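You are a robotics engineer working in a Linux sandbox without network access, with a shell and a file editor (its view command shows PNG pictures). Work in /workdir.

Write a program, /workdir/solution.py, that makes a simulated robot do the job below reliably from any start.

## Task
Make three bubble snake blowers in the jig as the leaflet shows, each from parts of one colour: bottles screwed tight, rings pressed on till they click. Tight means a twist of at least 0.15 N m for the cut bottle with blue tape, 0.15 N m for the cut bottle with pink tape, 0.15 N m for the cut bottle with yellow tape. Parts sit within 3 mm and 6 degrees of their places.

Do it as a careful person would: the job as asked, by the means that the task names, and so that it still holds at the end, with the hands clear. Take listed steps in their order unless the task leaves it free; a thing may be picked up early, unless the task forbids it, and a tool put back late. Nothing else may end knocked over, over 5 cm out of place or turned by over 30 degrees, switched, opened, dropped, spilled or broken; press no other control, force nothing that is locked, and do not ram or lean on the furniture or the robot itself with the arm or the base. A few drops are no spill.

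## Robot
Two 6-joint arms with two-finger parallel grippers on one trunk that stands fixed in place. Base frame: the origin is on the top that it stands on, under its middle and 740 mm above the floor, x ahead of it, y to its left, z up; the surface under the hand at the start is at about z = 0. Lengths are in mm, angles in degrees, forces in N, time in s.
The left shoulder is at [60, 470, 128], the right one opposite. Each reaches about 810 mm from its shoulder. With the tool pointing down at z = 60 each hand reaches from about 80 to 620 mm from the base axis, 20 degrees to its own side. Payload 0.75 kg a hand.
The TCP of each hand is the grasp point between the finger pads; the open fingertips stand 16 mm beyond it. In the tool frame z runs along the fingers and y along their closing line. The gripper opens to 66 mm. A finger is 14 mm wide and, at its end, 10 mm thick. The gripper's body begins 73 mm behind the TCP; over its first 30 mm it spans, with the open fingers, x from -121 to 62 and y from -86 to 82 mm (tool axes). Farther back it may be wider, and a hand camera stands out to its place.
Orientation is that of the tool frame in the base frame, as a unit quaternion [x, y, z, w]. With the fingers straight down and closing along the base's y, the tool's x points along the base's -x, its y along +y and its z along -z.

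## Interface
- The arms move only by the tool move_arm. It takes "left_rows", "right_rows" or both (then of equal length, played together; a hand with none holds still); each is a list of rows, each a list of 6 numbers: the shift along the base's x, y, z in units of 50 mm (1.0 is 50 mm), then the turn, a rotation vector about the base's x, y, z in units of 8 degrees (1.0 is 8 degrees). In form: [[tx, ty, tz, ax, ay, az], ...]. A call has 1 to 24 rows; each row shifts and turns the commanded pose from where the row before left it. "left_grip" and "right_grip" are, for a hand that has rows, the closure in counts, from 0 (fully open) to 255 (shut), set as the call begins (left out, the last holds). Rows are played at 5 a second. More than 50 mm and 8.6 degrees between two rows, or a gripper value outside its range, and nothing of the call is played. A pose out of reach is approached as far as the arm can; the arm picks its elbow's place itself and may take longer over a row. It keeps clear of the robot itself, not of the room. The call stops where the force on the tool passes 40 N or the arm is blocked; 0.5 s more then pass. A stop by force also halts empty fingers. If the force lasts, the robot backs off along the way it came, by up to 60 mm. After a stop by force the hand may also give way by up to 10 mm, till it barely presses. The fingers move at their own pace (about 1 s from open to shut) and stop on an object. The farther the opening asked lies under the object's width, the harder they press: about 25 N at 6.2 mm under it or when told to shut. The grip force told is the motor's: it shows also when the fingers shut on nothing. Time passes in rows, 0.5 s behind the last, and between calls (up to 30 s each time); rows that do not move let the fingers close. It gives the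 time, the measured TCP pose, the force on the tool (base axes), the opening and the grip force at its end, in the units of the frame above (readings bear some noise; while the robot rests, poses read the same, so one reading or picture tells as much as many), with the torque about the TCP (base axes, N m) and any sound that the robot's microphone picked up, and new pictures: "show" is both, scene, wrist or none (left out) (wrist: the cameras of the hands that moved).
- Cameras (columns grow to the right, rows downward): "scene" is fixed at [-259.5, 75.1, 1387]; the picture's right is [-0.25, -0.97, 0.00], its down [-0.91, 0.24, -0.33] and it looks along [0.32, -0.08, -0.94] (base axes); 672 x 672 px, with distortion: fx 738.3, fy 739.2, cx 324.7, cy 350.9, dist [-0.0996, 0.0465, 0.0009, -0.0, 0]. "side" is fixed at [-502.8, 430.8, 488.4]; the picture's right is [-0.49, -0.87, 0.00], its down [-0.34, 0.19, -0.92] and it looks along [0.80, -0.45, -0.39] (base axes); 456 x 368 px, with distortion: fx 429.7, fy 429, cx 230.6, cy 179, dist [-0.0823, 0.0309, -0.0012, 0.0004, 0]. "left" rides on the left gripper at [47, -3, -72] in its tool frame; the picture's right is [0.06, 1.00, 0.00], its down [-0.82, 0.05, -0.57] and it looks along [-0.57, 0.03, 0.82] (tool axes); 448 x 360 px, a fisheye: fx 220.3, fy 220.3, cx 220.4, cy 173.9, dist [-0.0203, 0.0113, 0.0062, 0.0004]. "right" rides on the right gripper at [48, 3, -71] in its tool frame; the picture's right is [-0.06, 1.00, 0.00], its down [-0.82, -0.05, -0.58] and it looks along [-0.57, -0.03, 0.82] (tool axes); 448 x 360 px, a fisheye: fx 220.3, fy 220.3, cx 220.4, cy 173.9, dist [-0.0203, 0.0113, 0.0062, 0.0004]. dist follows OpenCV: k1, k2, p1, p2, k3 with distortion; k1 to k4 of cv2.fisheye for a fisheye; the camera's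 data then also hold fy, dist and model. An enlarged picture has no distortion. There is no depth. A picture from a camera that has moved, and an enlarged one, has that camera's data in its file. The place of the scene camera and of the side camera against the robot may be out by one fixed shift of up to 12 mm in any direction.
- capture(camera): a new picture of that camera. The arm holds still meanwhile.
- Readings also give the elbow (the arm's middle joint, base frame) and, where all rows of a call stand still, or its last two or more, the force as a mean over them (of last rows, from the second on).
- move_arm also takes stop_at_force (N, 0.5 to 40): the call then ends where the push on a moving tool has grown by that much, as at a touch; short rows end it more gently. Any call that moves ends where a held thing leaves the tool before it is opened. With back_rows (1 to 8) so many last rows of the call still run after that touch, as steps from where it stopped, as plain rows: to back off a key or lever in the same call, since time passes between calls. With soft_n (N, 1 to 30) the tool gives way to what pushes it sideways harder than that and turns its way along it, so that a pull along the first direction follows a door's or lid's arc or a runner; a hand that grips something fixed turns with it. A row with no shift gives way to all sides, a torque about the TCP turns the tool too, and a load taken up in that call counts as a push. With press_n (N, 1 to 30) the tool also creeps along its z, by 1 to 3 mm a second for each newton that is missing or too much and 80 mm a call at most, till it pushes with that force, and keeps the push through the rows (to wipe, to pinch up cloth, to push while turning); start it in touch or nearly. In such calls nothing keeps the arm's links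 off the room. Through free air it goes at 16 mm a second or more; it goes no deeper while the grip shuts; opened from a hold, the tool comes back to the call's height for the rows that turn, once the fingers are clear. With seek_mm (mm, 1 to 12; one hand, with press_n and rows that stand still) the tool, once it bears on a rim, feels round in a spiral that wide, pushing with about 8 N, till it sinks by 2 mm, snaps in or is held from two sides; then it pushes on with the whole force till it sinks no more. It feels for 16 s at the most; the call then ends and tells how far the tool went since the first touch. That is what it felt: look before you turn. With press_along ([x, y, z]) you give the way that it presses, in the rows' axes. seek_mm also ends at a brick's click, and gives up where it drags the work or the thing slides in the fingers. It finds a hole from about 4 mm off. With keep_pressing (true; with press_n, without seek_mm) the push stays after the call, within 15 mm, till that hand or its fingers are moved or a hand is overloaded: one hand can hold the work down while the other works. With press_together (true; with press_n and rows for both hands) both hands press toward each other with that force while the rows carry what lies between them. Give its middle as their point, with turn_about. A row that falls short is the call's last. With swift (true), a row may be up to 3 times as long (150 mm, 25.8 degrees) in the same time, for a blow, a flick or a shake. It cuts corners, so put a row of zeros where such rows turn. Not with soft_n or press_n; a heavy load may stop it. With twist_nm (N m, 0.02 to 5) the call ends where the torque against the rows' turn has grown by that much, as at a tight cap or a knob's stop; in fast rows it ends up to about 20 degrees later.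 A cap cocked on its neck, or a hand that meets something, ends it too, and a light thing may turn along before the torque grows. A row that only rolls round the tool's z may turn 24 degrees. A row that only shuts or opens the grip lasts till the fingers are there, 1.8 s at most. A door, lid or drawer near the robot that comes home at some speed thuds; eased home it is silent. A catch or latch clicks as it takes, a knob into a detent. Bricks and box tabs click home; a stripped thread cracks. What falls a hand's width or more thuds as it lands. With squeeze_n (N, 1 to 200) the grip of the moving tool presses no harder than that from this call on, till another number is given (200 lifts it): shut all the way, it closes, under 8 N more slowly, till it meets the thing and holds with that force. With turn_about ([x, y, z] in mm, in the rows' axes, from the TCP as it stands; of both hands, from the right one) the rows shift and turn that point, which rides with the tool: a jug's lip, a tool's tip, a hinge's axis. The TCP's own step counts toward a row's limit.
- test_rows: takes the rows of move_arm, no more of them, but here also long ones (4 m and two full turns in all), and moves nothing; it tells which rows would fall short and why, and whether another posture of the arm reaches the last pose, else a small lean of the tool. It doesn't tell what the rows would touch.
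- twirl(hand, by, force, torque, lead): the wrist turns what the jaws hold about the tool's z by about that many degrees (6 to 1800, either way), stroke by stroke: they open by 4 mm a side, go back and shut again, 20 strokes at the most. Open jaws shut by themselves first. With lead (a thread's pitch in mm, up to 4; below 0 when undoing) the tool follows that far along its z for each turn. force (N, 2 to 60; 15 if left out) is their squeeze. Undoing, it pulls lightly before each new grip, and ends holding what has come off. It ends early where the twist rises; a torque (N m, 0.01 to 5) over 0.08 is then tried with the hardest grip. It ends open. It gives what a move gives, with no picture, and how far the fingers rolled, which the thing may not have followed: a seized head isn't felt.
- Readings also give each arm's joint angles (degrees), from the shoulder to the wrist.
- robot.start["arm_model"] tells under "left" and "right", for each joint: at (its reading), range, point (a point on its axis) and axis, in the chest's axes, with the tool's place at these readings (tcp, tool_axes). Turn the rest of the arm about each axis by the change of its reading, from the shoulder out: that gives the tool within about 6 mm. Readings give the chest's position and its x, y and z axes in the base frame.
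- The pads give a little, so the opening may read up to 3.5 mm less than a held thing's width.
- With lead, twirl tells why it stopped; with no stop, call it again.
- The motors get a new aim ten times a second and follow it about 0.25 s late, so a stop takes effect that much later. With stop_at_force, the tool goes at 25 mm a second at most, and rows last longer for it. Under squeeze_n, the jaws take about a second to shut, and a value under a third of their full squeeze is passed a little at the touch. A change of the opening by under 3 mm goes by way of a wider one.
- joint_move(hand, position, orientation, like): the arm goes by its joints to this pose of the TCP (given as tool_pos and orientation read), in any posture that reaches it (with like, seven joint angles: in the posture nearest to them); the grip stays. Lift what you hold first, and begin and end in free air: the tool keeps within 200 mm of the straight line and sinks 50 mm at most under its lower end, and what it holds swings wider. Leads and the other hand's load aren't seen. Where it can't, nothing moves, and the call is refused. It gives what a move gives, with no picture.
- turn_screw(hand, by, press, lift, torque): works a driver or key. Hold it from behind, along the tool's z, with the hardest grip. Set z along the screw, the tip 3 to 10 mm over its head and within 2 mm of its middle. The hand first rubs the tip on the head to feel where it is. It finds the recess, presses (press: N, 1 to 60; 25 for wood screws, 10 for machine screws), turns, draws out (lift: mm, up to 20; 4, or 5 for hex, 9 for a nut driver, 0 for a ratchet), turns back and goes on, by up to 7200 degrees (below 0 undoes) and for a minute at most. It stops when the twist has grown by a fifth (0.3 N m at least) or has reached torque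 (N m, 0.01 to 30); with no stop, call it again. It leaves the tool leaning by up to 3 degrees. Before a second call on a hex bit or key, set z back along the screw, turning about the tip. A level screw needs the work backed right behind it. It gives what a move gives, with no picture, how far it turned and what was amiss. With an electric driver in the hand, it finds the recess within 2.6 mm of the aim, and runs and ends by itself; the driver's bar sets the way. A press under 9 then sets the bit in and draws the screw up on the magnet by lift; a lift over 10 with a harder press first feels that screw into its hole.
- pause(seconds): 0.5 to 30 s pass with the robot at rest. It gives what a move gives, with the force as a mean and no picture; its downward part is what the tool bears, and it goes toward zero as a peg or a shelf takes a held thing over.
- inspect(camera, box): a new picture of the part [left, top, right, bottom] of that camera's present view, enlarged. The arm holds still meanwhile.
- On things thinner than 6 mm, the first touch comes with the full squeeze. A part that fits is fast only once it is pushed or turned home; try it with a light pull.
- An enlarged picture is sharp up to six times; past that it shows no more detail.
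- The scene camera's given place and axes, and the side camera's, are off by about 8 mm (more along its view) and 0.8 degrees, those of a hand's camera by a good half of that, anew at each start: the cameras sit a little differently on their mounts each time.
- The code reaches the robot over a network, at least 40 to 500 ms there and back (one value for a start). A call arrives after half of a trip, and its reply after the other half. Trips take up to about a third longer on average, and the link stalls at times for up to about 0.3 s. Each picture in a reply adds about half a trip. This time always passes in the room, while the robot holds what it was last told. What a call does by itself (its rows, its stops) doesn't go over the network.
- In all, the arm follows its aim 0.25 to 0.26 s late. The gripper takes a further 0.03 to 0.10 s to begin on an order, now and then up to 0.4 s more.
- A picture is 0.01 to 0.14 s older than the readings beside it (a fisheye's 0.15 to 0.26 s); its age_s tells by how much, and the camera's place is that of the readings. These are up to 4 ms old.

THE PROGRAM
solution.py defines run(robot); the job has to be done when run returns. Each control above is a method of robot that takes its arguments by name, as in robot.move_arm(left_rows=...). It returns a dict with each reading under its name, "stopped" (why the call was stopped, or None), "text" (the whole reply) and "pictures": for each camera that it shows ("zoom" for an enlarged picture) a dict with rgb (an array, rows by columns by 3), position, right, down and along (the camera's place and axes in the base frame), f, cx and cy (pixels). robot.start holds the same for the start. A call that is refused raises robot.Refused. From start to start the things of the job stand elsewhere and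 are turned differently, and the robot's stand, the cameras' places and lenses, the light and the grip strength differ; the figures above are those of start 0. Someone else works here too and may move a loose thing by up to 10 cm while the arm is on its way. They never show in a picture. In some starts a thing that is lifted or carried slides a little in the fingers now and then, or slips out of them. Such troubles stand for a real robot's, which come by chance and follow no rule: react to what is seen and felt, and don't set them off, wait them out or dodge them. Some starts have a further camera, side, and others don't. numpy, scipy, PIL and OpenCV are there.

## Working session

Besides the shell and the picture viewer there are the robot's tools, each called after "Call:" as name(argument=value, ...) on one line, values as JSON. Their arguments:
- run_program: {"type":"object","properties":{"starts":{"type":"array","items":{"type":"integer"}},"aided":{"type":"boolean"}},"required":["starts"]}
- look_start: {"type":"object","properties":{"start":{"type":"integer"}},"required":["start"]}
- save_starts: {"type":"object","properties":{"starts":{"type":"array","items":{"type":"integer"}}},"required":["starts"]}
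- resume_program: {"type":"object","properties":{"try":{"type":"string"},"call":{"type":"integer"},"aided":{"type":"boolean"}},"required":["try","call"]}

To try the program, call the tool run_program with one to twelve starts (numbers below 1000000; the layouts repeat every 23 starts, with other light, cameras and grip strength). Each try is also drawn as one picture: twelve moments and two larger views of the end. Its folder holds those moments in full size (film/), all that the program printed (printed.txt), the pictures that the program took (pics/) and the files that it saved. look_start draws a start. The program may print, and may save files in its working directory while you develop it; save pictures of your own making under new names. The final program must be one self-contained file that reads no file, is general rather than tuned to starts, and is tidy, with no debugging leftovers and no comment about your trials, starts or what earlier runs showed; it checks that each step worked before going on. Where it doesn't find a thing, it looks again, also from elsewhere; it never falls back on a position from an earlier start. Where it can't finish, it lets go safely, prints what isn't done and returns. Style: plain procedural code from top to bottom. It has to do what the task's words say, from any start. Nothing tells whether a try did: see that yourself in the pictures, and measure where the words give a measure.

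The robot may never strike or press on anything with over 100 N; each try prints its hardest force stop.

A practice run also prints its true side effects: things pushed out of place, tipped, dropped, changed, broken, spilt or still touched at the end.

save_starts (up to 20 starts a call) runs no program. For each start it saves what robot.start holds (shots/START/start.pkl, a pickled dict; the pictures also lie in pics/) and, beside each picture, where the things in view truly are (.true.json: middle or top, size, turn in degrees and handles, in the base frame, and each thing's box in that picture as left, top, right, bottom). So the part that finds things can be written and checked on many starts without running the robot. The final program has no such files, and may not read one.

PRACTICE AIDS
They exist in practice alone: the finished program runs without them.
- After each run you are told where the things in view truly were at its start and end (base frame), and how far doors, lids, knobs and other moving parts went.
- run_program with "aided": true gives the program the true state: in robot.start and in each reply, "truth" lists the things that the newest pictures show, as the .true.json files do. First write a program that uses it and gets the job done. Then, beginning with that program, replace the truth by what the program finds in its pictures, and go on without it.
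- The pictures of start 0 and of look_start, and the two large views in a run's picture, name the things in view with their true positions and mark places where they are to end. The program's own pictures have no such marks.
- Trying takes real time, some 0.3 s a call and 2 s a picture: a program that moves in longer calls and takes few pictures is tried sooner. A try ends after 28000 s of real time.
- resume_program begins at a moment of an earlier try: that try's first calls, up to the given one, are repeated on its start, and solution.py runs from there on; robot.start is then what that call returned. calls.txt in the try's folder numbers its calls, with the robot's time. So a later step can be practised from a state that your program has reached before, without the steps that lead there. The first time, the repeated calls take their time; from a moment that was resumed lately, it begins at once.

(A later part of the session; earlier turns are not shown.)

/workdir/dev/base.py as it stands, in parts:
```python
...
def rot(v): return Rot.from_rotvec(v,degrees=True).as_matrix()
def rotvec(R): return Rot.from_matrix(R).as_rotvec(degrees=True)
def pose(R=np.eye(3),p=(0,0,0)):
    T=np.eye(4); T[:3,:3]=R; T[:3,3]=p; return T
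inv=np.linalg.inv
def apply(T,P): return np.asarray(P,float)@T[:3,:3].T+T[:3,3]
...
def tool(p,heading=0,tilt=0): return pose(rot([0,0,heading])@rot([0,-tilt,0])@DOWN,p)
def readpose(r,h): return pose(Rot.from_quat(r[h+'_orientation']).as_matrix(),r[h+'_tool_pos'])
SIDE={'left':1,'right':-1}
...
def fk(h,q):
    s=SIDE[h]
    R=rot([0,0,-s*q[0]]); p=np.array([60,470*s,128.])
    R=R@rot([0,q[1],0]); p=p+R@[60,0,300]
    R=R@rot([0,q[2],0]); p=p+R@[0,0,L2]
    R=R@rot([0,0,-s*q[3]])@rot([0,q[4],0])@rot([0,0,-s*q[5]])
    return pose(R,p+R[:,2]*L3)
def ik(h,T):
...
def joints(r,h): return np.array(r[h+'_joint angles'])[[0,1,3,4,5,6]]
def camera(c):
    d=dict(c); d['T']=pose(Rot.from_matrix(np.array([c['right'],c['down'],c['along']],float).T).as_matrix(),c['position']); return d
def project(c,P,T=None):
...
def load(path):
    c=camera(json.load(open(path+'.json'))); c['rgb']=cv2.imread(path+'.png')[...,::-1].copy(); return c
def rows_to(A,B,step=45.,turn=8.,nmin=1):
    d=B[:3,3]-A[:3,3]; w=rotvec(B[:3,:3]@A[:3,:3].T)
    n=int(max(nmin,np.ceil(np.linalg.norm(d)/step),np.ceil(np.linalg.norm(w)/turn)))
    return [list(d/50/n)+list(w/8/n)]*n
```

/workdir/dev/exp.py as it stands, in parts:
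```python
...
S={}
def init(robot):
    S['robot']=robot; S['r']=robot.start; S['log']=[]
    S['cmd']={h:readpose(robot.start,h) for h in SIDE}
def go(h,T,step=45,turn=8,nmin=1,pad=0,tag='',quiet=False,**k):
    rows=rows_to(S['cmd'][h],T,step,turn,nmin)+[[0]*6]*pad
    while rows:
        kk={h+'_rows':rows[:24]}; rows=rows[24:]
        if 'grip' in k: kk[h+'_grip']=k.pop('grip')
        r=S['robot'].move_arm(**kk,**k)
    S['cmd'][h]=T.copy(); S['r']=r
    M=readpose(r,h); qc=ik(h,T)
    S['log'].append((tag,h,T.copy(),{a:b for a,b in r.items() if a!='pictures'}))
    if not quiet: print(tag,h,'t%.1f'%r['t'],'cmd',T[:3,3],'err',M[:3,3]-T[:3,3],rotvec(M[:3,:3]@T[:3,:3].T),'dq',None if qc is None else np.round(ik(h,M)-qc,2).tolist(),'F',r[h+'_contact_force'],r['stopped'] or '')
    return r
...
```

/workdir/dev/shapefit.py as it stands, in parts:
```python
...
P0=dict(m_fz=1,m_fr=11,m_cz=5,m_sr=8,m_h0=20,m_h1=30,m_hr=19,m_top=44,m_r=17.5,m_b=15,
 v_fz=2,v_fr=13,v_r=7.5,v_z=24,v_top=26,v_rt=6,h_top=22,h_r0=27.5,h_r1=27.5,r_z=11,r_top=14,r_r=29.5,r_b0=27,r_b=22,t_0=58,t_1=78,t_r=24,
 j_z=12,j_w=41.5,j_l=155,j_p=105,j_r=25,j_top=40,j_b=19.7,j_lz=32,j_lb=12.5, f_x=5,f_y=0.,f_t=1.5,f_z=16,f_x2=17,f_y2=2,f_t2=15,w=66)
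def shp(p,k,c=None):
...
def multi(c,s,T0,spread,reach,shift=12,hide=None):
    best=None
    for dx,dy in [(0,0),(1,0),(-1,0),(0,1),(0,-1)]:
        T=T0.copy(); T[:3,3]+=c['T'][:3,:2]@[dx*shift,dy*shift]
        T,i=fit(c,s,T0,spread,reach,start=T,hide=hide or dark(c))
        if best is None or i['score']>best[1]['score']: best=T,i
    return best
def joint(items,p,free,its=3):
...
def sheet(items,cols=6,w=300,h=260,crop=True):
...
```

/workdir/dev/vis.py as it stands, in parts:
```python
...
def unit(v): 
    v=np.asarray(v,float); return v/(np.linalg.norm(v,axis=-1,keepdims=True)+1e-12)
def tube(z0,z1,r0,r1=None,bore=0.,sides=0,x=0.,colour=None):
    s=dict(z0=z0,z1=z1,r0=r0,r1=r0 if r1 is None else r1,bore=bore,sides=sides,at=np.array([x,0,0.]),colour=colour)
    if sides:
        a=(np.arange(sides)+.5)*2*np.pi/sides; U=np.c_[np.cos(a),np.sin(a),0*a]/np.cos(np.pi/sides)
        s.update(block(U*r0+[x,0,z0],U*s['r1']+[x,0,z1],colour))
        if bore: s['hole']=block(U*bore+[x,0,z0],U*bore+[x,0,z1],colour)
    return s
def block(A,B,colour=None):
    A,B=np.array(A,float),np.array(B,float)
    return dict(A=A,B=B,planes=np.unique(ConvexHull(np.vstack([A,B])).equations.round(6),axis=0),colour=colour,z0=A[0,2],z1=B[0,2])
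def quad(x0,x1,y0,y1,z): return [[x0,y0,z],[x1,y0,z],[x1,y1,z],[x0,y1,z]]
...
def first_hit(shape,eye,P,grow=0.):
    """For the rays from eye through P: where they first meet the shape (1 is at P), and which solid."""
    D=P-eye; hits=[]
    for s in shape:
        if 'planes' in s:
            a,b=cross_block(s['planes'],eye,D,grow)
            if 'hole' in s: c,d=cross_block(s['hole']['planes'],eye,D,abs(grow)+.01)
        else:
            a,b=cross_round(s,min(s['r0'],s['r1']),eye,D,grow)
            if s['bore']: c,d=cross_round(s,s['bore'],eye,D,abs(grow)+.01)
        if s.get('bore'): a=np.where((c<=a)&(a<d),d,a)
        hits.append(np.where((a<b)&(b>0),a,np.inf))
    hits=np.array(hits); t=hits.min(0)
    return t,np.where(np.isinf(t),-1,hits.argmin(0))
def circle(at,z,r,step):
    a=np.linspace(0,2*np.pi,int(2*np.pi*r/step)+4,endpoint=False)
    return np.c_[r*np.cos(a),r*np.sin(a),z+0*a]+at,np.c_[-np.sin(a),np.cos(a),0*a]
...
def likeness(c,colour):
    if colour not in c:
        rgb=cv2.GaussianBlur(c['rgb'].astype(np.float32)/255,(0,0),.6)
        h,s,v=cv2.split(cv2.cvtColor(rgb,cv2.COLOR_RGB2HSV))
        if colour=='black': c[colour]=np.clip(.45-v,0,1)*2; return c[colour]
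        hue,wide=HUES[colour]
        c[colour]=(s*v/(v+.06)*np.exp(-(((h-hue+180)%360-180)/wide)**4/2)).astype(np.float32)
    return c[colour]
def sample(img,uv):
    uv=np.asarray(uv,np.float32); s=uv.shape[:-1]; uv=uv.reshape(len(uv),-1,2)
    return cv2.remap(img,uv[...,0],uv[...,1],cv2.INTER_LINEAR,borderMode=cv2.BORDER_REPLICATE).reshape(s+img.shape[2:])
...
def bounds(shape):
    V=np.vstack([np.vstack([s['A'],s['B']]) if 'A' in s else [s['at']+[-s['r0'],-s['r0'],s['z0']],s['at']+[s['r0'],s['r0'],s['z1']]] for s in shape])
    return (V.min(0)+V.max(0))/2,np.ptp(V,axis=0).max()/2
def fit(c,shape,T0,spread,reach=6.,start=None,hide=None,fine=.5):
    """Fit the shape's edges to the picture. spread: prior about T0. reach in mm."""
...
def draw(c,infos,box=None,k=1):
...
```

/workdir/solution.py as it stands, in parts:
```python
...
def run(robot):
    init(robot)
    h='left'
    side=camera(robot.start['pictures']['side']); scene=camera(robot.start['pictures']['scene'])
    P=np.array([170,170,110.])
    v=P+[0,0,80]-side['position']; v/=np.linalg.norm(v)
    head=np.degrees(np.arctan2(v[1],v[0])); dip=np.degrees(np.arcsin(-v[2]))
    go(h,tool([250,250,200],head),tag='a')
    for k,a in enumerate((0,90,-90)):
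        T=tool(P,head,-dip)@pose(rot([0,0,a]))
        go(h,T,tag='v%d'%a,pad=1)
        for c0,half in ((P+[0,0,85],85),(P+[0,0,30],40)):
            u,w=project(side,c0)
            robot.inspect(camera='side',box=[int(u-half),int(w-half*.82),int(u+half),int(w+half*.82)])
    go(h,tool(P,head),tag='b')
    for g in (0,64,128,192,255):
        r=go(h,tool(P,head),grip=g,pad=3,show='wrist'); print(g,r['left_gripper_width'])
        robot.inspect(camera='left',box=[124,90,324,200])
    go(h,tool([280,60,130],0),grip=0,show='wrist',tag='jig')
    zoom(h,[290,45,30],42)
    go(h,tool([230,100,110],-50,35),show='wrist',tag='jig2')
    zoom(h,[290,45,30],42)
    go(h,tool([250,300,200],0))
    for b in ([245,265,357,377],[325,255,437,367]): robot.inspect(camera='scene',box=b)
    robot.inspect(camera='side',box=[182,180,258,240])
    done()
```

View /workdir/tmp/a.png

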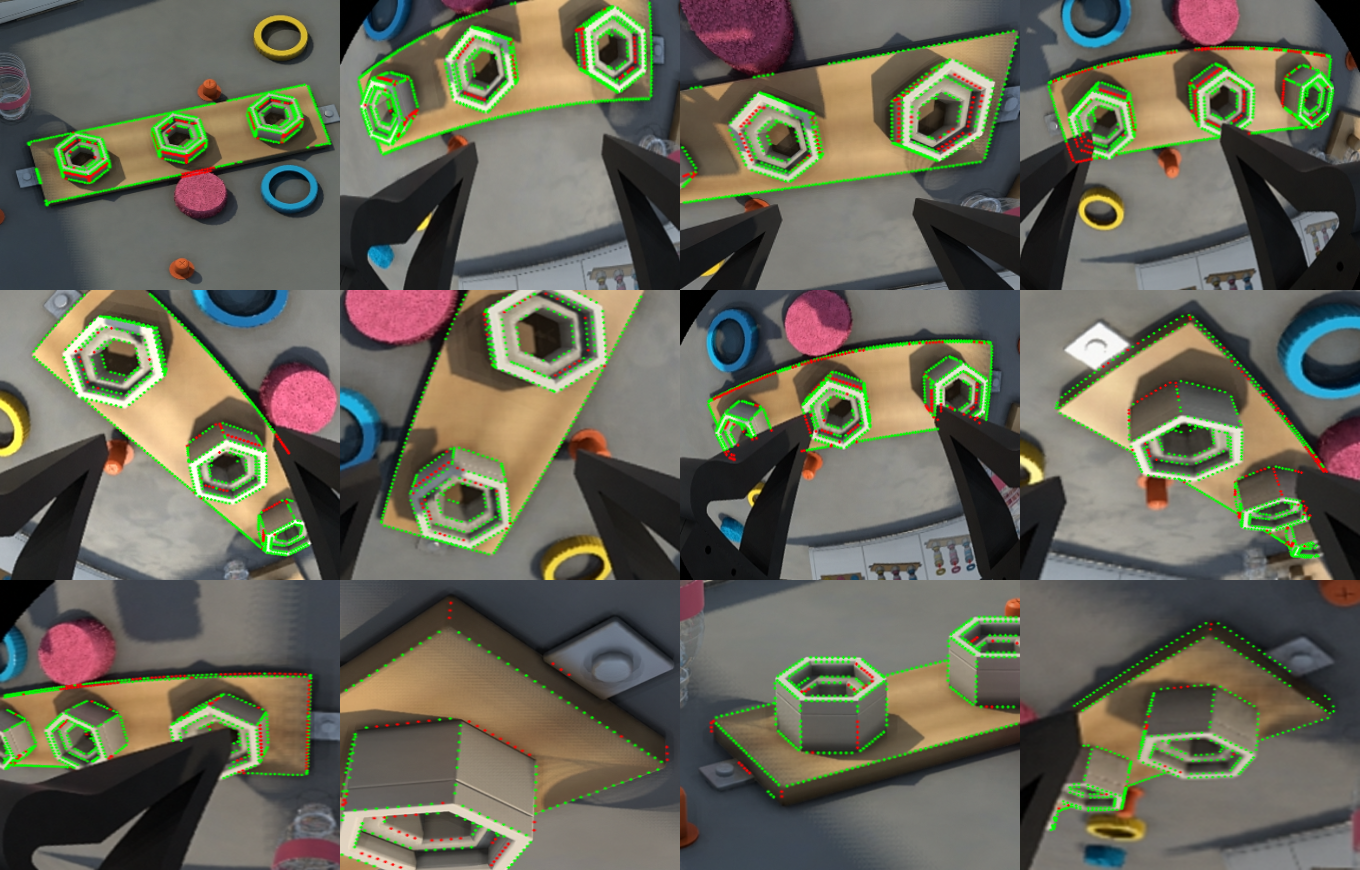

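```bash
cd /workdir; cat > dev/shapefit2.py <<'EOF'
import sys; sys.path.insert(0,'/workdir/dev')
from shapefit import *
p=dict(P0); sp=np.array([20,20,20,2,2,8.])
th=json.load(open('/workdir/shots/0/pics/000_scene.true.json'))['things']
def TT(x,y,z=0,yaw=0): return pose(rot([0,0,yaw]),[x,y,z])
L={'mouthpiece':[('006_start0/pics/048_zoom','pink',TT(267,257,0,-156)),('007_start0/pics/015_zoom','blue',TT(224,190,0,-105)),('006_start0/pics/058_left','pink',TT(267,257,0,-156)),('004_start0/pics/007_zoom','pink',TT(267-16,257+9,0,-156)),('004_start0/pics/009_zoom','yellow',TT(92,251+10,10,-29)),('004_start0/pics/009_zoom','pink',TT(267,257+10,10,-156))],
'valve':[('006_start0/pics/038_zoom','orange',TT(148-12,-60-10)),('007_start0/pics/015_zoom','orange',TT(264,114)),('004_start0/pics/006_zoom','orange',TT(369-16,-151+9)),('004_start0/pics/010_zoom','orange',TT(264,124,10))],
'hood':[('006_start0/pics/002_right','pink',TT(233,-104)),('006_start0/pics/027_right','pink',TT(233,-104)),('004_start0/pics/006_zoom','pink',TT(233-16,-104+9)),('004_start0/pics/010_zoom','pink',TT(233,-94,10)),('006_start0/pics/038_zoom','pink',TT(233-10,-104-5))],
'ring':[('006_start0/pics/038_zoom','blue',TT(217-5,-196-5)),('006_start0/pics/027_right','blue',TT(217,-196)),('006_start0/pics/035_right','blue',TT(217,-200)),('004_start0/pics/006_zoom','blue',TT(217-16,-196+9)),('004_start0/pics/010_zoom','yellow',TT(420,-237,10))],
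'tape':[('006_start0/pics/054_zoom','blue',TT(488,256)),('006_start0/pics/049_zoom','yellow',TT(398,143,14)),('004_start0/pics/009_zoom','blue',TT(488,266,10)),('007_start0/pics/026_left','pink',TT(397,62))]}
free={'mouthpiece':'m_fz m_fr m_cz m_sr m_h0 m_h1 m_top m_r m_b','valve':'v_fz v_r v_z v_top v_rt','hood':'h_top h_r1','ring':'r_z r_top r_b0 r_b','tape':'t_1'}
al=[]
for k,l in L.items():
    items=[]
    for f,col,T0 in l:
        c=load('/workdir/runs/'+f)
        s=sp if c['position'][2]<400 else np.array([15,15,10,1,1,8.])
        T,i=multi(c,shp(p,k,col),T0,s,12,hide=lambda X,uv:np.zeros(len(X),bool))
        items.append(dict(c=c,k=k,col=col,T0=T0,T=T,sp=s))
    joint(items,p,free[k].split(),6)
    for x in items: print('  ',x['T'][:3,3]-x['T0'][:3,3],rotvec(x['T'][:3,:3]@x['T0'][:3,:3].T),round(x['i']['score'],2))
    al+=items
sheet(al,8,220,220)
EOF
python3 dev/shapefit2.py
```

```text
{'m_fz': 1.39, 'm_fr': 11.17, 'm_cz': 5.89, 'm_sr': 8.56, 'm_h0': 19.96, 'm_h1': 29.54, 'm_top': 43.63, 'm_r': 17.62, 'm_b': 15.21} [0.05 0.03 0.13 0.03 0.05 0.06 0.07 0.03 0.05]
   [ 0.85 -2.11  0.62] [ 0.09 -1.31  0.56] 0.59
   [ 3.67 -3.2   0.29] [ 0.24 -0.52 -1.36] 0.73
   [ 4.44 -2.   -0.51] [ 0.55 -2.08 -0.41] 0.73
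   [ 1.83  4.69 -5.99] [-0.08  0.29 -0.63] 0.77
   [ 20.16  -7.27 -12.43] [-0.06 -0.64  0.08] 0.86
   [19.24 -6.58 -9.88] [-0.02 -0.28  0.44] 0.79
{'v_fz': 1.36, 'v_r': 7.44, 'v_z': 23.01, 'v_top': 24.56, 'v_rt': 6.62} [0.1  0.05 0.2  0.2  0.1 ]
   [-13.67   5.33  -2.1 ] [ 2.09 -1.27 -0.19] 0.68
   [ 1.63 -4.91  0.6 ] [-0.16 -1.54 -0.02] 0.76
   [ 3.45 -0.89 -5.87] [-0.67 -0.45  0.09] 0.86
   [ 22.73  -9.6  -12.33] [ 0.02 -0.25 -0.58] 0.85
{'h_top': 21.74, 'h_r1': 25.94} [0.18 0.15]
   [ -4.82  -7.11 -14.91] [-0.5  -0.19 -0.01] 0.51
   [ -7.65 -15.81  -5.79] [-1.2  -0.32 -0.  ] 0.65
   [-3.43  2.13 10.05] [ 0.8   0.34 -0.37] 0.58
   [ 3.27  1.59 -0.61] [-0.52 -0.27  0.  ] 0.82
   [-9.35  2.26  1.77] [ 2.27 -1.64 -0.  ] 0.54
{'r_z': 10.97, 'r_top': 13.78, 'r_b0': 27.28, 'r_b': 21.96} [0.09 0.05 0.44 0.03]
   [-5.4   3.55 -1.26] [ 0.65 -2.11  0.02] 0.49
   [  3.42 -17.4   -3.77] [-0.05  2.55 -0.05] 0.69
   [ -6.77  -9.17 -12.32] [-2.18 -0.66 -0.09] 0.77
   [-2.33  0.85  7.57] [-0.58  1.55  0.64] 0.76
   [ 23.37 -12.56 -11.02] [-0.61 -0.41  0.04] 0.7
{'t_1': 76.81} [0.07]
   [-0.99  0.86 -0.36] [ 0.55 -1.4   3.54] 0.91
   [-2.37 -1.27  2.89] [-0.42 -1.79  3.88] 0.85
   [ 9.55 -5.   -4.06] [ 0.09 -0.23 -0.1 ] 0.79
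   [ 3.28 -8.42  5.74] [ 0.51 -0.74 -0.07] 0.59
```

View /workdir/tmp/a.png

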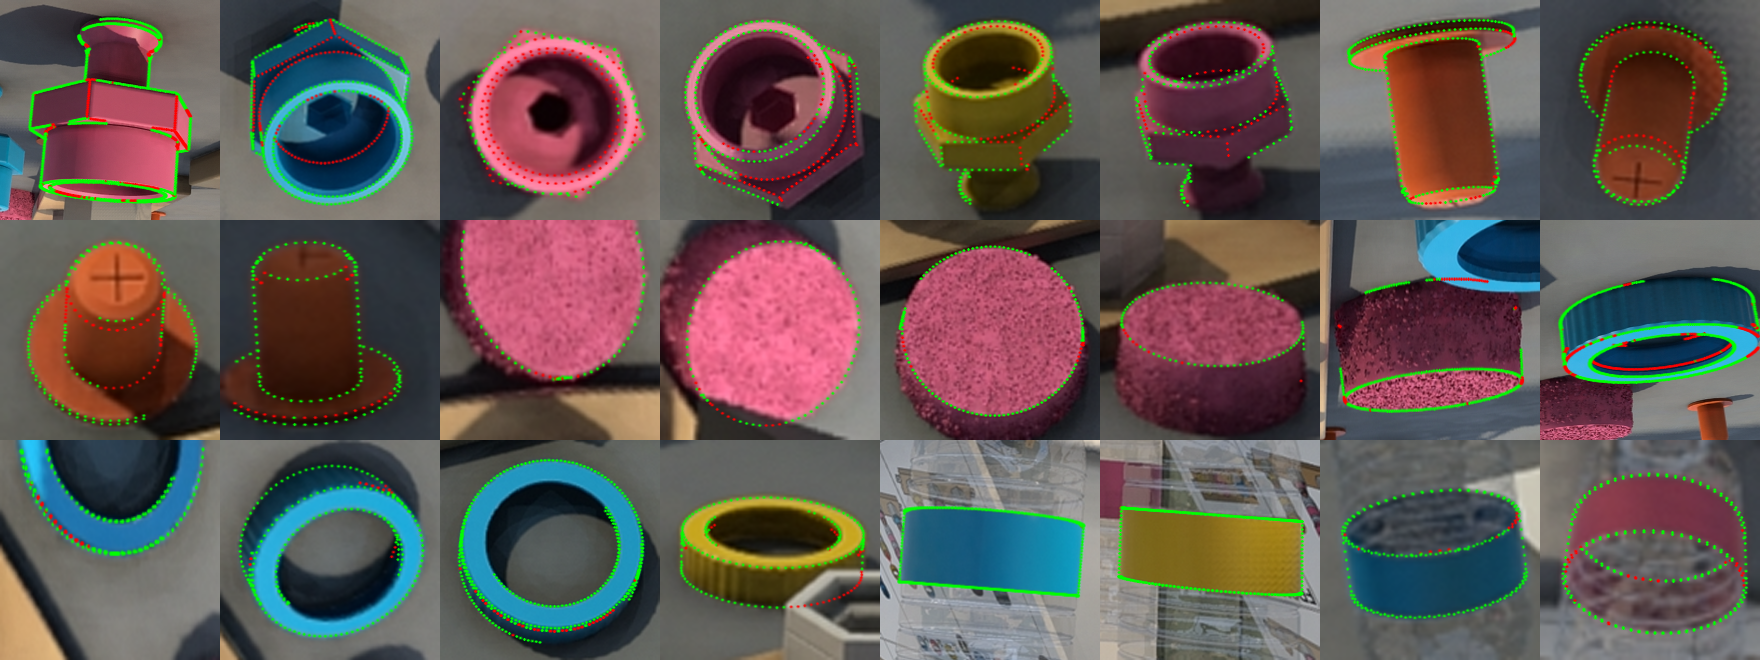

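```bash
cd /workdir; python3 - <<'EOF'
import re
s=open('dev/vis.py').read()
s=s.replace("""        if bore: s['hole']=block(U*bore+[x,0,z0],U*bore+[x,0,z1],colour)
""","""        if bore: s['hole']=block(U*bore+[x,0,z0],U*bore+[x,0,z1],colour)
    elif s['r1']!=r0: s['planes']=tube(z0,z1,r0,r1,sides=32,x=x)['planes']
""")
s=s.replace("""        if 'planes' in s:
            for b in""","""        if 'A' in s:
            for b in""")
open('dev/vis.py','w').write(s)
EOF
cat > dev/shapefit3.py <<'EOF'
import sys; sys.path.insert(0,'/workdir/dev')
from shapefit import *
p=dict(P0); p['t_1']=76.8
no=lambda X,uv:np.zeros(len(X),bool)
tiles=[]
for f,col,T0 in [('006_start0/pics/054_zoom','blue',[488,256,0]),('004_start0/pics/009_zoom','blue',[497,261,-4])]:
    c=load('/workdir/runs/'+f); T0=pose(p=T0)
    T,i=multi(c,shp(p,'tape',col),T0,np.array([15,15,10,1,1,8.]),8,hide=no)
    e=apply(inv(T),c['T'][:3,3]); u=unit([-e[1],e[0],0]); print(e)
    a=np.arange(-32,32,.2); z=np.arange(125,-8,-.2)
    im=sample(c['rgb'],project(c,apply(T,a[None,:,None]*u+z[:,None,None]*[0,0,1.])))
    im=np.clip((im.astype(float)-im.mean())*1.8+128,0,255).astype(np.uint8)
    for zz in range(0,125,10):
        cv2.putText(im,str(zz),(0,int((125-zz)*5)+4),0,.4,(255,255,0))
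        for aa in (-24,-14,0,14,24): cv2.circle(im,(int((aa+32)*5),int((125-zz)*5)),1,(255,0,0),-1)
    tiles.append(im)
items=[]
for s in range(0,40):
    st=pickle.load(open(f'/workdir/shots/{s}/start.pkl','rb'))
    for h in SIDE:
        c=camera(st['pictures'][h]); T0=readpose(st,h); sp=np.array([4,4,4,.4,.4,.4])
        hide=(lambda T0:lambda X,uv: apply(inv(T0),X)[:,2]<-17)(T0)
        T,i=multi(c,shp(p,'fingers',66),T0,sp,4,4,hide=hide)
        items.append(dict(c=c,k='fingers',col=st[h+'_gripper_width'],T0=T0,T=T,sp=sp,hide=hide))
joint(items,p,'f_x f_t f_x2 f_y2 f_t2'.split(),5)
D=np.array([np.r_[(inv(x['T0'])@x['T'])[:3,3],rotvec((inv(x['T0'])@x['T'])[:3,:3]),x['i']['score']] for x in items])
print(D[::2].mean(0),D[::2].std(0)); print(D[1::2].mean(0),D[1::2].std(0)); print(D[:8])
print(np.sqrt(np.diag(items[0]['i']['cov'])))
ims=[cv2.resize(draw(x['c'],[x['i']],[100,105,348,215],3),(744,330)) for x in items[2:4]]
im=np.vstack(ims); im=np.vstack([im,np.zeros((len(tiles[0])-len(im),744,3),np.uint8)])
cv2.imwrite('/workdir/tmp/a.png',np.hstack(tiles+[im])[...,::-1])
EOF
python3 dev/shapefit3.py
```

```text
[-103.93  178.01   76.62]
[-1001.12   170.88   489.36]
{'f_x': 5.22, 'f_t': -0.09, 'f_x2': 13.42, 'f_y2': 1.04, 'f_t2': 14.41} [0.02 0.02 0.03 0.04 0.1 ]
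[ 3.3   0.01 -0.39 -0.08 -0.02  0.09  0.85] [3.7  2.66 4.73 0.24 0.17 0.29 0.08]
[ 3.23 -1.14  1.12  0.22  0.05  0.04  0.87] [3.86 2.19 4.37 0.23 0.2  0.24 0.08]
[[ 3.6   0.2  -0.67 -0.39 -0.03  0.16  0.85]
 [ 6.65  1.6   2.55 -0.04  0.22  0.11  0.85]
 [ 0.41  4.13  0.98 -0.05  0.08 -0.15  0.91]
 [ 2.75 -2.67  1.68  0.02 -0.08  0.39  0.92]
 [ 2.4   2.6   1.04 -0.03 -0.18  0.01  0.72]
 [ 3.27 -3.53  0.97  0.22  0.13  0.23  0.85]
 [ 5.74  2.35  4.83 -0.68  0.17  0.3   0.74]
 [ 1.69  0.04  3.57  0.12 -0.01  0.09  0.92]]
[0.08 0.13 0.22 0.26 0.25 0.19]
```

View /workdir/tmp/a.png

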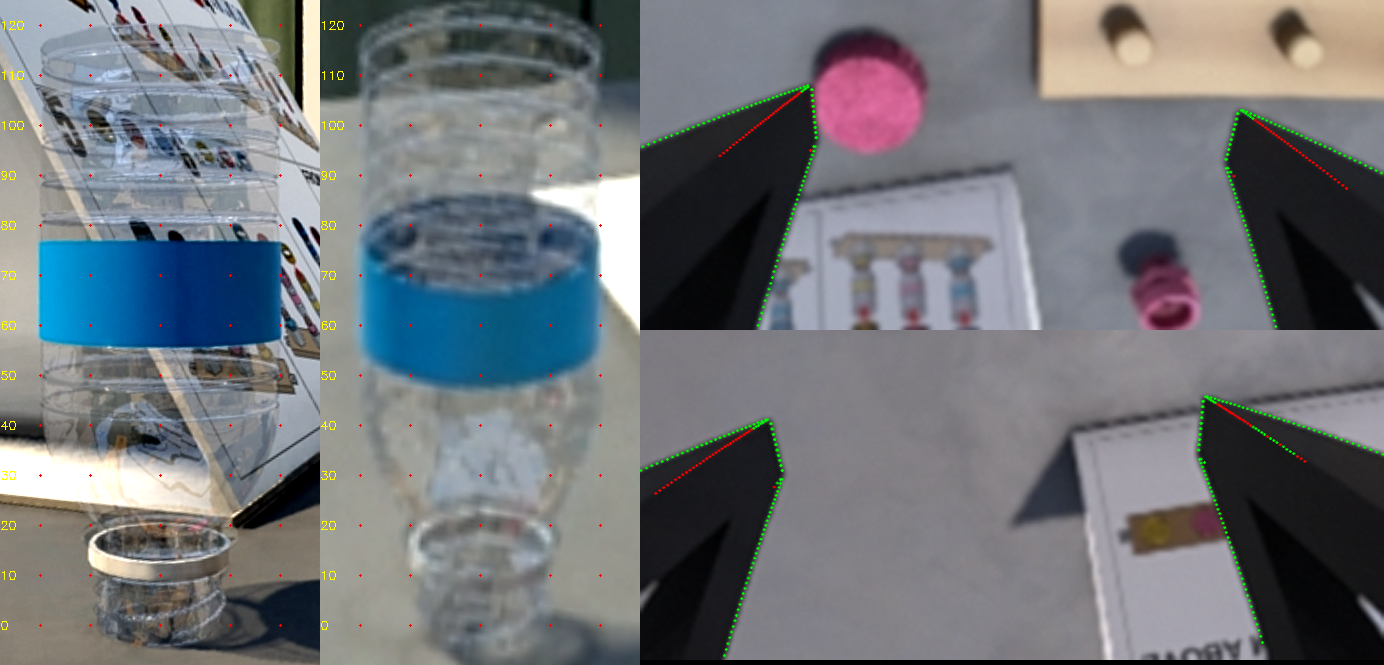

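```bash
cd /workdir
cat > solution.py <<'EOF'
import sys; sys.path.insert(0,'/workdir/dev')
from exp import *
def run(robot):
    init(robot); rng=np.random.default_rng(1); t0=time.time()
    log=[robot.start]
    for k in range(14):
        path={}
        for h,s in SIDE.items():
            while True:
                p=np.array([rng.uniform(180,400),s*rng.uniform(170,380),rng.uniform(175,230)])
                head=np.degrees(np.arctan2(p[1]-470*s,p[0]-60))+rng.uniform(-100,100)
                T=tool(p,head,rng.uniform(-15,35)); q=ik(h,T)
                if q is not None and q[2]>35 and q[4]<120 and abs(q[5])<160 and abs(q[3])<60 and (T[1,3]-121*T[1,0])*s>70: break
            path[h]=T
        n=max(len(rows_to(S['cmd'][h],path[h])) for h in SIDE)
        q0={h:ik(h,S['cmd'][h]) for h in SIDE}; q1={h:ik(h,path[h]) for h in SIDE}
        n=int(n*1.3)+1; rows={h:[] for h in SIDE}
        for h in SIDE:
            if q0[h] is None: q0[h]=joints(robot.start,h)
            A=S['cmd'][h]
            for i in range(1,n+1):
                B=fk(h,q0[h]+(q1[h]-q0[h])*i/n); rows[h]+=rows_to(A,B,50,8.6); A=B
            S['cmd'][h]=A
        m=max(len(v) for v in rows.values())+2
        for h in SIDE: rows[h]+=[[0]*6]*(m-len(rows[h]))
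        for i in range(0,m,24):
            r=robot.move_arm(left_rows=rows['left'][i:i+24],right_rows=rows['right'][i:i+24],show='wrist' if i+24>=m else 'none')
        if r['stopped']: print(r['stopped'])
        log.append(r)
    pickle.dump(log,open('log.pkl','wb')); print('real',time.time()-t0,'sim',r['t'],time.strftime('%X'))
EOF
```

```text
(no output)
```

Call:
run_program(starts=[0,8,12])

```text
start 0: the program ran to its end; ended at 56 s after 16 calls; force stops 0; side effects: none; picture: runs/008_start0/film.png
truly, at the start (base frame, mm): blue mouthpiece middle [224.0, 190.0, 22.0], turned -105.0 degrees; one-way valve middle [369.0, -151.0, 13.0], turned 167.0 degrees; blue terry hood middle [492.0, -384.0, 11.0], turned -91.0 degrees; pink mouthpiece middle [267.0, 257.0, 22.0], turned -156.0 degrees; one-way valve middle [148.0, -60.0, 13.0], turned 31.0 degrees; pink terry hood middle [233.0, -104.0, 11.0], turned -154.0 degrees; yellow mouthpiece middle [92.0, 251.0, 22.0], turned -29.0 degrees; one-way valve middle [264.0, 114.0, 13.0], turned -115.0 degrees; yellow terry hood middle [269.0, -562.0, 11.0], turned 32.0 degrees; cut bottle with blue tape middle [488.0, 256.0, 58.0], turned 62.0 degrees; blue clamp ring middle [217.0, -196.0, 7.0], turned -90.0 degrees; cut bottle with pink tape middle [397.0, 62.0, 58.0], turned 50.0 degrees; pink clamp ring middle [184.0, -377.0, 7.0], turned 130.0 degrees; cut bottle with yellow tape middle [398.0, 143.0, 72.0], turned -126.0 degrees; yellow clamp ring middle [420.0, -247.0, 7.0], turned 65.0 degrees; peg board middle [384.0, 220.0, 17.0], turned -98.0 degrees
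truly, at the end (base frame, mm): blue mouthpiece middle [224.0, 190.0, 22.0], turned -105.0 degrees; one-way valve middle [369.0, -151.0, 13.0], turned 167.0 degrees; blue terry hood middle [492.0, -384.0, 11.0], turned -91.0 degrees; pink mouthpiece middle [267.0, 257.0, 22.0], turned -156.0 degrees; one-way valve middle [148.0, -60.0, 13.0], turned 31.0 degrees; pink terry hood middle [233.0, -104.0, 11.0], turned -154.0 degrees; yellow mouthpiece middle [92.0, 251.0, 22.0], turned -29.0 degrees; one-way valve middle [264.0, 114.0, 13.0], turned -115.0 degrees; yellow terry hood middle [269.0, -562.0, 11.0], turned 32.0 degrees; cut bottle with blue tape middle [488.0, 256.0, 58.0], turned 62.0 degrees; blue clamp ring middle [217.0, -196.0, 7.0], turned -90.0 degrees; cut bottle with pink tape middle [397.0, 62.0, 58.0], turned 50.0 degrees; pink clamp ring middle [184.0, -377.0, 7.0], turned 130.0 degrees; cut bottle with yellow tape middle [398.0, 143.0, 72.0], turned -126.0 degrees; yellow clamp ring middle [420.0, -247.0, 7.0], turned 65.0 degrees; peg board middle [384.0, 220.0, 17.0], turned -98.0 degrees
real 67.49915647506714 sim 55.4 12:48:34

start 8: the program ran to its end; ended at 56 s after 16 calls; force stops 0; side effects: none; picture: runs/008_start8/film.png
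truly, at the start (base frame, mm): blue mouthpiece middle [199.0, 318.0, 22.0], turned 74.0 degrees; one-way valve middle [528.0, 73.0, 13.0], turned -130.0 degrees; blue terry hood middle [95.0, -73.0, 11.0], turned 82.0 degrees; pink mouthpiece middle [332.0, 198.0, 22.0], turned 28.0 degrees; one-way valve middle [334.0, 318.0, 13.0], turned -3.0 degrees; pink terry hood middle [206.0, 34.0, 11.0], turned 161.0 degrees; yellow mouthpiece middle [343.0, 404.0, 22.0], turned -70.0 degrees; one-way valve middle [272.0, 117.0, 13.0], turned -138.0 degrees; yellow terry hood middle [188.0, -380.0, 11.0], turned 18.0 degrees; cut bottle with blue tape middle [134.0, 127.0, 58.0], turned -18.0 degrees; blue clamp ring middle [227.0, -199.0, 7.0], turned 69.0 degrees; cut bottle with pink tape middle [224.0, 233.0, 58.0], turned 34.0 degrees; pink clamp ring middle [360.0, -568.0, 7.0], turned -72.0 degrees; cut bottle with yellow tape middle [362.0, 103.0, 58.0], turned 30.0 degrees; yellow clamp ring middle [380.0, -154.0, 7.0], turned 3.0 degrees; peg board middle [414.0, 196.0, 17.0], turned -91.0 degrees
truly, at the end (base frame, mm): blue mouthpiece middle [199.0, 318.0, 22.0], turned 74.0 degrees; one-way valve middle [528.0, 73.0, 13.0], turned -130.0 degrees; blue terry hood middle [95.0, -73.0, 11.0], turned 82.0 degrees; pink mouthpiece middle [332.0, 198.0, 22.0], turned 28.0 degrees; one-way valve middle [334.0, 318.0, 13.0], turned -3.0 degrees; pink terry hood middle [206.0, 34.0, 11.0], turned 161.0 degrees; yellow mouthpiece middle [343.0, 404.0, 22.0], turned -70.0 degrees; one-way valve middle [272.0, 117.0, 13.0], turned -138.0 degrees; yellow terry hood middle [188.0, -380.0, 11.0], turned 18.0 degrees; cut bottle with blue tape middle [134.0, 127.0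, 58.0], turned -18.0 degrees; blue clamp ring middle [227.0, -199.0, 7.0], turned 69.0 degrees; cut bottle with pink tape middle [224.0, 233.0, 58.0], turned 34.0 degrees; pink clamp ring middle [360.0, -568.0, 7.0], turned -72.0 degrees; cut bottle with yellow tape middle [362.0, 103.0, 58.0], turned 30.0 degrees; yellow clamp ring middle [380.0, -154.0, 7.0], turned 3.0 degrees; peg board middle [414.0, 196.0, 17.0], turned -91.0 degrees
real 67.39953827857971 sim 55.5 12:48:34

start 12: the program ran to its end; ended at 61 s after 16 calls; force stops 0; side effects: none; picture: runs/008_start12/film.png
truly, at the start (base frame, mm): blue mouthpiece middle [237.0, 436.0, 22.0], turned -7.0 degrees; one-way valve middle [13.0, 299.0, 13.0], turned -39.0 degrees; blue terry hood middle [17.0, -188.0, 11.0], turned -172.0 degrees; pink mouthpiece middle [287.0, 194.0, 22.0], turned 175.0 degrees; one-way valve middle [385.0, 109.0, 13.0], turned -67.0 degrees; pink terry hood middle [162.0, -160.0, 11.0], turned -174.0 degrees; yellow mouthpiece middle [91.0, 36.0, 22.0], turned -91.0 degrees; one-way valve middle [89.0, 213.0, 13.0], turned -60.0 degrees; yellow terry hood middle [296.0, -399.0, 11.0], turned 50.0 degrees; cut bottle with blue tape middle [458.0, 452.0, 58.0], turned 153.0 degrees; blue clamp ring middle [274.0, -240.0, 7.0], turned -55.0 degrees; cut bottle with pink tape middle [438.0, 33.0, 58.0], turned 146.0 degrees; pink clamp ring middle [299.0, -525.0, 7.0], turned -156.0 degrees; cut bottle with yellow tape middle [488.0, 270.0, 58.0], turned 32.0 degrees; yellow clamp ring middle [414.0, -163.0, 7.0], turned -150.0 degrees; peg board middle [415.0, 290.0, 17.0], turned -90.0 degrees
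truly, at the end (base frame, mm): blue mouthpiece middle [237.0, 436.0, 22.0], turned -7.0 degrees; one-way valve middle [13.0, 299.0, 13.0], turned -39.0 degrees; blue terry hood middle [17.0, -188.0, 11.0], turned -172.0 degrees; pink mouthpiece middle [287.0, 194.0, 22.0], turned 175.0 degrees; one-way valve middle [385.0, 109.0, 13.0], turned -67.0 degrees; pink terry hood middle [162.0, -160.0, 11.0], turned -174.0 degrees; yellow mouthpiece middle [91.0, 36.0, 22.0], turned -91.0 degrees; one-way valve middle [89.0, 213.0, 13.0], turned -60.0 degrees; yellow terry hood middle [296.0, -399.0, 11.0], turned 50.0 degrees; cut bottle with blue tape middle [458.0, 452.0, 58.0], turned 153.0 degrees; blue clamp ring middle [274.0, -240.0, 7.0], turned -55.0 degrees; cut bottle with pink tape middle [438.0, 33.0, 58.0], turned 146.0 degrees; pink clamp ring middle [299.0, -525.0, 7.0], turned -156.0 degrees; cut bottle with yellow tape middle [488.0, 270.0, 58.0], turned 32.0 degrees; yellow clamp ring middle [414.0, -163.0, 7.0], turned -150.0 degrees; peg board middle [415.0, 290.0, 17.0], turned -90.0 degrees
real 71.32005071640015 sim 60.1 12:48:38
```

```bash
cd /workdir
cat > dev/det.py <<'EOF'
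from vis import *
def shape_of(kind,c):
    if kind=='mouthpiece': return [tube(0,1.4,11.2,colour=c),tube(1.4,5.9,11.2,8.6,colour=c),tube(5.9,20,8.6,colour=c),tube(20,29.7,19,sides=6,colour=c),tube(29.7,43.8,17.7,bore=15.2,colour=c)]
    if kind=='valve': return [tube(0,1.5,13,colour='orange'),tube(1.5,24.7,7.45,colour='orange')]
    if kind=='hood': return [tube(0,22,27.5,26.2,colour=c)]
    if kind=='ring': return [tube(0,11,29.5,bore=27,colour=c),tube(11,13.8,29.5,bore=22,colour=c)]
    if kind=='bottle': return [tube(58,76.8,24,bore=23.4,colour=c)]
JIG=[block(quad(-155,155,-41.8,41.8,0),quad(-155,155,-41.8,41.8,12),'wood')]+[t for x in (-105,0,105) for t in (tube(12,32.6,25.1,bore=12.8,sides=6,x=x,colour='white'),tube(32.6,41.2,25.1,bore=19.85,sides=6,x=x,colour='white'))]
def fingers(width,whole=False):
    out=[]
    for s in (1,-1):
        w=width/2
        levels=[(16,5.2,0,.1),(-22,13.4,1,14.4)]+([(-53,28,2,27),(-73,28,2,30)] if whole else [])
        Q=[quad(3.3-x,3.3+x,s*(w+a),s*(w+b),z) for z,x,a,b in levels]
        out+=[block(a,b,'black') for a,b in zip(Q[1:],Q[:-1])]
    return out
def rays(c,uv):
    x,y=(uv[...,0]-c['cx'])/c['f'],(uv[...,1]-c['cy'])/c.get('fy',c['f'])
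    D=np.stack([x,y,1+0*x],-1); k=c.get('dist')
    if c.get('model')=='fisheye':
        t=np.linspace(0,1.5,100); r=np.hypot(x,y)+1e-9
        a=np.interp(r,t*(1+t*t*(k[0]+t*t*(k[1]+t*t*(k[2]+t*t*k[3])))),t)
        D=np.stack([x/r*np.sin(a),y/r*np.sin(a),np.cos(a)],-1)
    elif c.get('model')=='radial':
        D[...,:2]=cv2.undistortPoints(D[...,:2].reshape(-1,1,2).copy(),np.eye(3),np.array(k,float)).reshape(x.shape+(2,))
    return D@c['T'][:3,:3].T
def grid(x0,y0,x1,y1,step=1): return np.stack(np.meshgrid(np.arange(x0,x1,step),np.arange(y0,y1,step)),-1).astype(float)
def silhouette(c,shape,T,uv,grow=0.):
    eye=apply(inv(T),c['T'][:3,3])
    return np.isfinite(first_hit(shape,eye,eye+rays(c,uv.reshape(-1,2))@T[:3,:3]*100,grow)[0]).reshape(uv.shape[:-1])
def blind(c,tool,width):
    H,W=c['rgb'].shape[:2]; uv=grid(1,1,W+1,H+1,3)
    m=silhouette(c,fingers(width,True),tool,uv,1.2)
    if c.get('model')=='fisheye': m|=np.hypot(uv[...,0]-c['cx'],uv[...,1]-c['cy'])>1.02*c['f']
    return cv2.resize(m.astype(np.float32),None,fx=3,fy=3)[:H,:W]>.3
LIMIT={'blue':.3,'pink':.2,'yellow':.3,'orange':.35}
def overlap(c,shape,T,colour,slide=0):
    mid,size=bounds(shape); X=apply(T,mid); u,v=project(c,X)
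    r=int(np.abs(project(c,X+1.5*size*np.vstack([np.eye(3),-np.eye(3)]))-[u,v]).max()+4); st=1+r//30
    if r>400: return 0,np.zeros(2),0
    uv=grid(-r,-r,r+1,r+1,st)+np.round([u,v]); sil=silhouette(c,shape,T,uv).astype(np.float32)
    near=cv2.dilate(sil,np.ones((7,7))); k=int(slide/st)
    big=grid(-r-k*st,-r-k*st,r+k*st+1,r+k*st+1,st)+np.round([u,v])
    H,W=c['rgb'].shape[:2]
    seen=(sample(c['blind'].astype(np.float32),big)<.5)&(big>=0).all(-1)&(big<[W,H]).all(-1)
    m=(np.clip(sample(likeness(c,colour),big)/LIMIT[colour]*2-1.5,0,1)*seen).astype(np.float32)
    both,around,shown=(cv2.matchTemplate(a,b,cv2.TM_CCORR) for a,b in ((m,sil),(m,near),(seen.astype(np.float32),sil)))
    iou=both/(np.maximum(shown,.6*sil.sum())+around-both+1)
    j,i=np.unravel_index(iou.argmax(),iou.shape)
    return float(iou[j,i]),np.array([i-k,j-k])*st,float(shown[j,i]/(sil.sum()+1e-6))
def on_ray(c,uv,z):
    D=rays(c,np.asarray(uv,float)[None])[0]; eye=c['T'][:3,3]
    return eye+D*(z-eye[2])/min(D[2],-1e-3)
def detect(c,colour,slack=1.):
    m=((likeness(c,colour)>LIMIT[colour])&~c['blind']).astype(np.uint8)
    n,lab,stats,cen=cv2.connectedComponentsWithStats(cv2.morphologyEx(m,cv2.MORPH_CLOSE,np.ones((3,3))))
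    hide=lambda X,uv: sample(c['blind'].astype(np.float32),uv)>.3
    found=[]
    for k in range(1,n):
        p=on_ray(c,cen[k],20); scale=c['f']/np.linalg.norm(p-c['T'][:3,3])
        if not(-100<p[0]<700 and abs(p[1])<750) or stats[k,4]<max(25,150*scale**2) or scale<.35: continue
        tries=[]
        for kind in (['valve'] if colour=='orange' else ['mouthpiece','hood','ring','bottle']):
            shape=shape_of(kind,colour); mid,size=bounds(shape)
            T=pose(p=on_ray(c,cen[k],mid[2])-mid)
            iou,shift,_=overlap(c,shape,T,colour,stats[k,2:4].max()/2)
            if iou>.3: tries.append((iou,kind,shape,pose(p=on_ray(c,cen[k]+shift,mid[2])-mid)))
        best=None
        for iou,kind,shape,T0 in tries:
            if iou<max(t[0] for t in tries)-.2: continue
            for yaw in ((0,30) if kind=='mouthpiece' else (0,)):
                T,info=fit(c,shape,T0@pose(rot([0,0,yaw])),np.array([25,25,12,3,3,20.]),5,hide=hide)
                iou,_,shown=overlap(c,shape,T,colour)
                if best is None or iou+info['score']>best['iou']+best['score']: best=dict(kind=kind,colour=colour,T=T,iou=iou,shown=shown,score=info['score'],info=info)
        if best and best['iou']>.45: found.append(best)
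    return found
EOF
cat > dev/cal1.py <<'EOF'
import sys; sys.path.insert(0,'/workdir/dev')
from det import *
np.set_printoptions(precision=2,suppress=True,linewidth=200)
s=int(sys.argv[1]); log=pickle.load(open(f'/workdir/runs/008_start{s}/log.pkl','rb'))
th=json.load(open(f'/workdir/shots/{s}/pics/000_scene.true.json'))['things']
out=[]; t0=time.time()
for h in SIDE:
    offs=[]
    for r in log:
        c=camera(r['pictures'][h]); T0=readpose(r,h)
        T,i=fit(c,fingers(r[h+'_gripper_width']),T0,np.array([5,5,5,.3,.3,.3]),10,hide=lambda X,uv: apply(inv(T0),X)[:,2]<-17)
        offs.append(np.r_[(inv(T0)@c['T'])[:3,3],(inv(T)@c['T'])[:3,3],i['score']])
        c['blind']=blind(c,T,r[h+'_gripper_width'])
        ds=[d for col in LIMIT for d in detect(c,col)]
        for d in ds:
            cand=[t for t in th if (d['kind'] in t['name'] and (d['colour'] in t['name'] or d['kind']=='valve'))]
            t=min(cand,key=lambda t:np.linalg.norm(d['T'][:2,3]-t['centre'][:2])); d['truth']=t; d['err']=np.linalg.norm(d['T'][:2,3]-t['centre'][:2])
        out.append(dict(h=h,r={k:v for k,v in r.items() if k!='pictures'},c={k:c[k] for k in r['pictures'][h]}|{'T':c['T'],'blind':c['blind']},tool=T,ds=ds))
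    print(h,np.median(offs,0),np.std(offs,0))
pickle.dump(out,open(f'/workdir/tmp/cal{s}.pkl','wb')); print(time.time()-t0)
ds=[d for o in out for d in o['ds']]
for k in ('mouthpiece','valve','bottle','hood','ring'):
    for good in (True,False):
        v=np.array([[d['iou'],d['score']] for d in ds if d['kind']==k and (d['err']<70)==good])
        if len(v): print(k,good,len(v),np.percentile(v[:,0],[0,10,50,100]),np.percentile(v[:,1],[0,10,50,100]))
EOF
export OMP_NUM_THREADS=1 OPENBLAS_NUM_THREADS=1; python3 dev/cal1.py 0 > tmp/o0 & python3 dev/cal1.py 8 > tmp/o8; wait; python3 dev/cal1.py 12 >tmp/o12; cat tmp/o0 tmp/o8 tmp/o12
```

```text
left [ 47.46  -3.05 -71.82  47.61  -3.12 -71.35   0.85] [0.26 0.26 0.18 0.09 0.08 0.09 0.08]
right [ 48.3    3.6  -71.52  45.6    1.32 -73.72   0.85] [0.85 0.55 0.35 0.06 0.09 0.1  0.07]
28.553414583206177
mouthpiece True 30 [0.48 0.79 0.89 0.96] [0.6  0.69 0.79 0.9 ]
mouthpiece False 3 [0.58 0.63 0.81 0.9 ] [0.39 0.42 0.55 0.72]
valve True 46 [0.6  0.75 0.9  0.97] [0.76 0.8  0.89 0.94]
bottle True 26 [0.45 0.46 0.64 0.74] [0.49 0.58 0.66 0.78]
bottle False 1 [0.85 0.85 0.85 0.85] [0.82 0.82 0.82 0.82]
hood True 27 [0.71 0.88 0.92 0.96] [0.7  0.75 0.87 0.93]
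hood False 10 [0.48 0.51 0.63 0.84] [0.54 0.65 0.73 0.79]
ring True 29 [0.47 0.55 0.75 0.83] [0.26 0.57 0.7  0.82]
ring False 9 [0.49 0.51 0.52 0.64] [0.54 0.54 0.59 0.62]
left [ 47.57  -2.69 -71.9   48.07  -2.34 -76.58   0.85] [0.17 0.28 0.14 0.07 0.13 0.14 0.14]
right [ 46.78   3.52 -71.58  42.61   6.44 -70.09   0.86] [0.53 0.71 0.28 0.09 0.11 0.11 0.08]
33.05561304092407
mouthpiece True 36 [0.49 0.68 0.88 0.94] [0.46 0.55 0.73 0.83]
mouthpiece False 1 [0.54 0.54 0.54 0.54] [0.78 0.78 0.78 0.78]
valve True 41 [0.51 0.74 0.86 0.93] [0.65 0.86 0.88 0.93]
bottle True 18 [0.45 0.45 0.59 0.73] [0.44 0.48 0.61 0.82]
bottle False 4 [0.79 0.8  0.85 0.87] [0.57 0.58 0.65 0.76]
hood True 28 [0.69 0.84 0.92 0.98] [0.66 0.76 0.86 0.92]
hood False 5 [0.53 0.53 0.59 0.65] [0.54 0.55 0.62 0.87]
ring True 36 [0.48 0.51 0.74 0.84] [0.54 0.57 0.65 0.77]
ring False 4 [0.46 0.49 0.58 0.79] [0.41 0.44 0.56 0.91]
left [ 47.58  -2.58 -71.98  42.67  -0.67 -63.31   0.88] [0.24 0.32 0.18 0.05 0.1  0.05 0.06]
right [ 46.67   3.56 -71.58  45.84   3.76 -68.74   0.86] [0.5  1.08 0.23 0.06 0.14 0.23 0.1 ]
40.838908195495605
mouthpiece True 36 [0.45 0.74 0.87 0.97] [0.52 0.66 0.73 0.88]
mouthpiece False 2 [0.8  0.82 0.87 0.93] [0.67 0.68 0.7  0.74]
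valve True 31 [0.58 0.68 0.89 0.94] [0.57 0.67 0.88 0.94]
bottle True 7 [0.47 0.49 0.54 0.58] [0.45 0.46 0.51 0.6 ]
bottle False 3 [0.55 0.58 0.72 0.84] [0.65 0.67 0.73 0.74]
hood True 31 [0.68 0.8  0.93 0.96] [0.73 0.81 0.86 0.91]
hood False 12 [0.5  0.51 0.56 0.81] [0.48 0.56 0.64 0.78]
ring True 29 [0.5  0.64 0.75 0.87] [0.51 0.61 0.68 0.79]
ring False 17 [0.47 0.5  0.53 0.62] [0.42 0.44 0.48 0.68]
```

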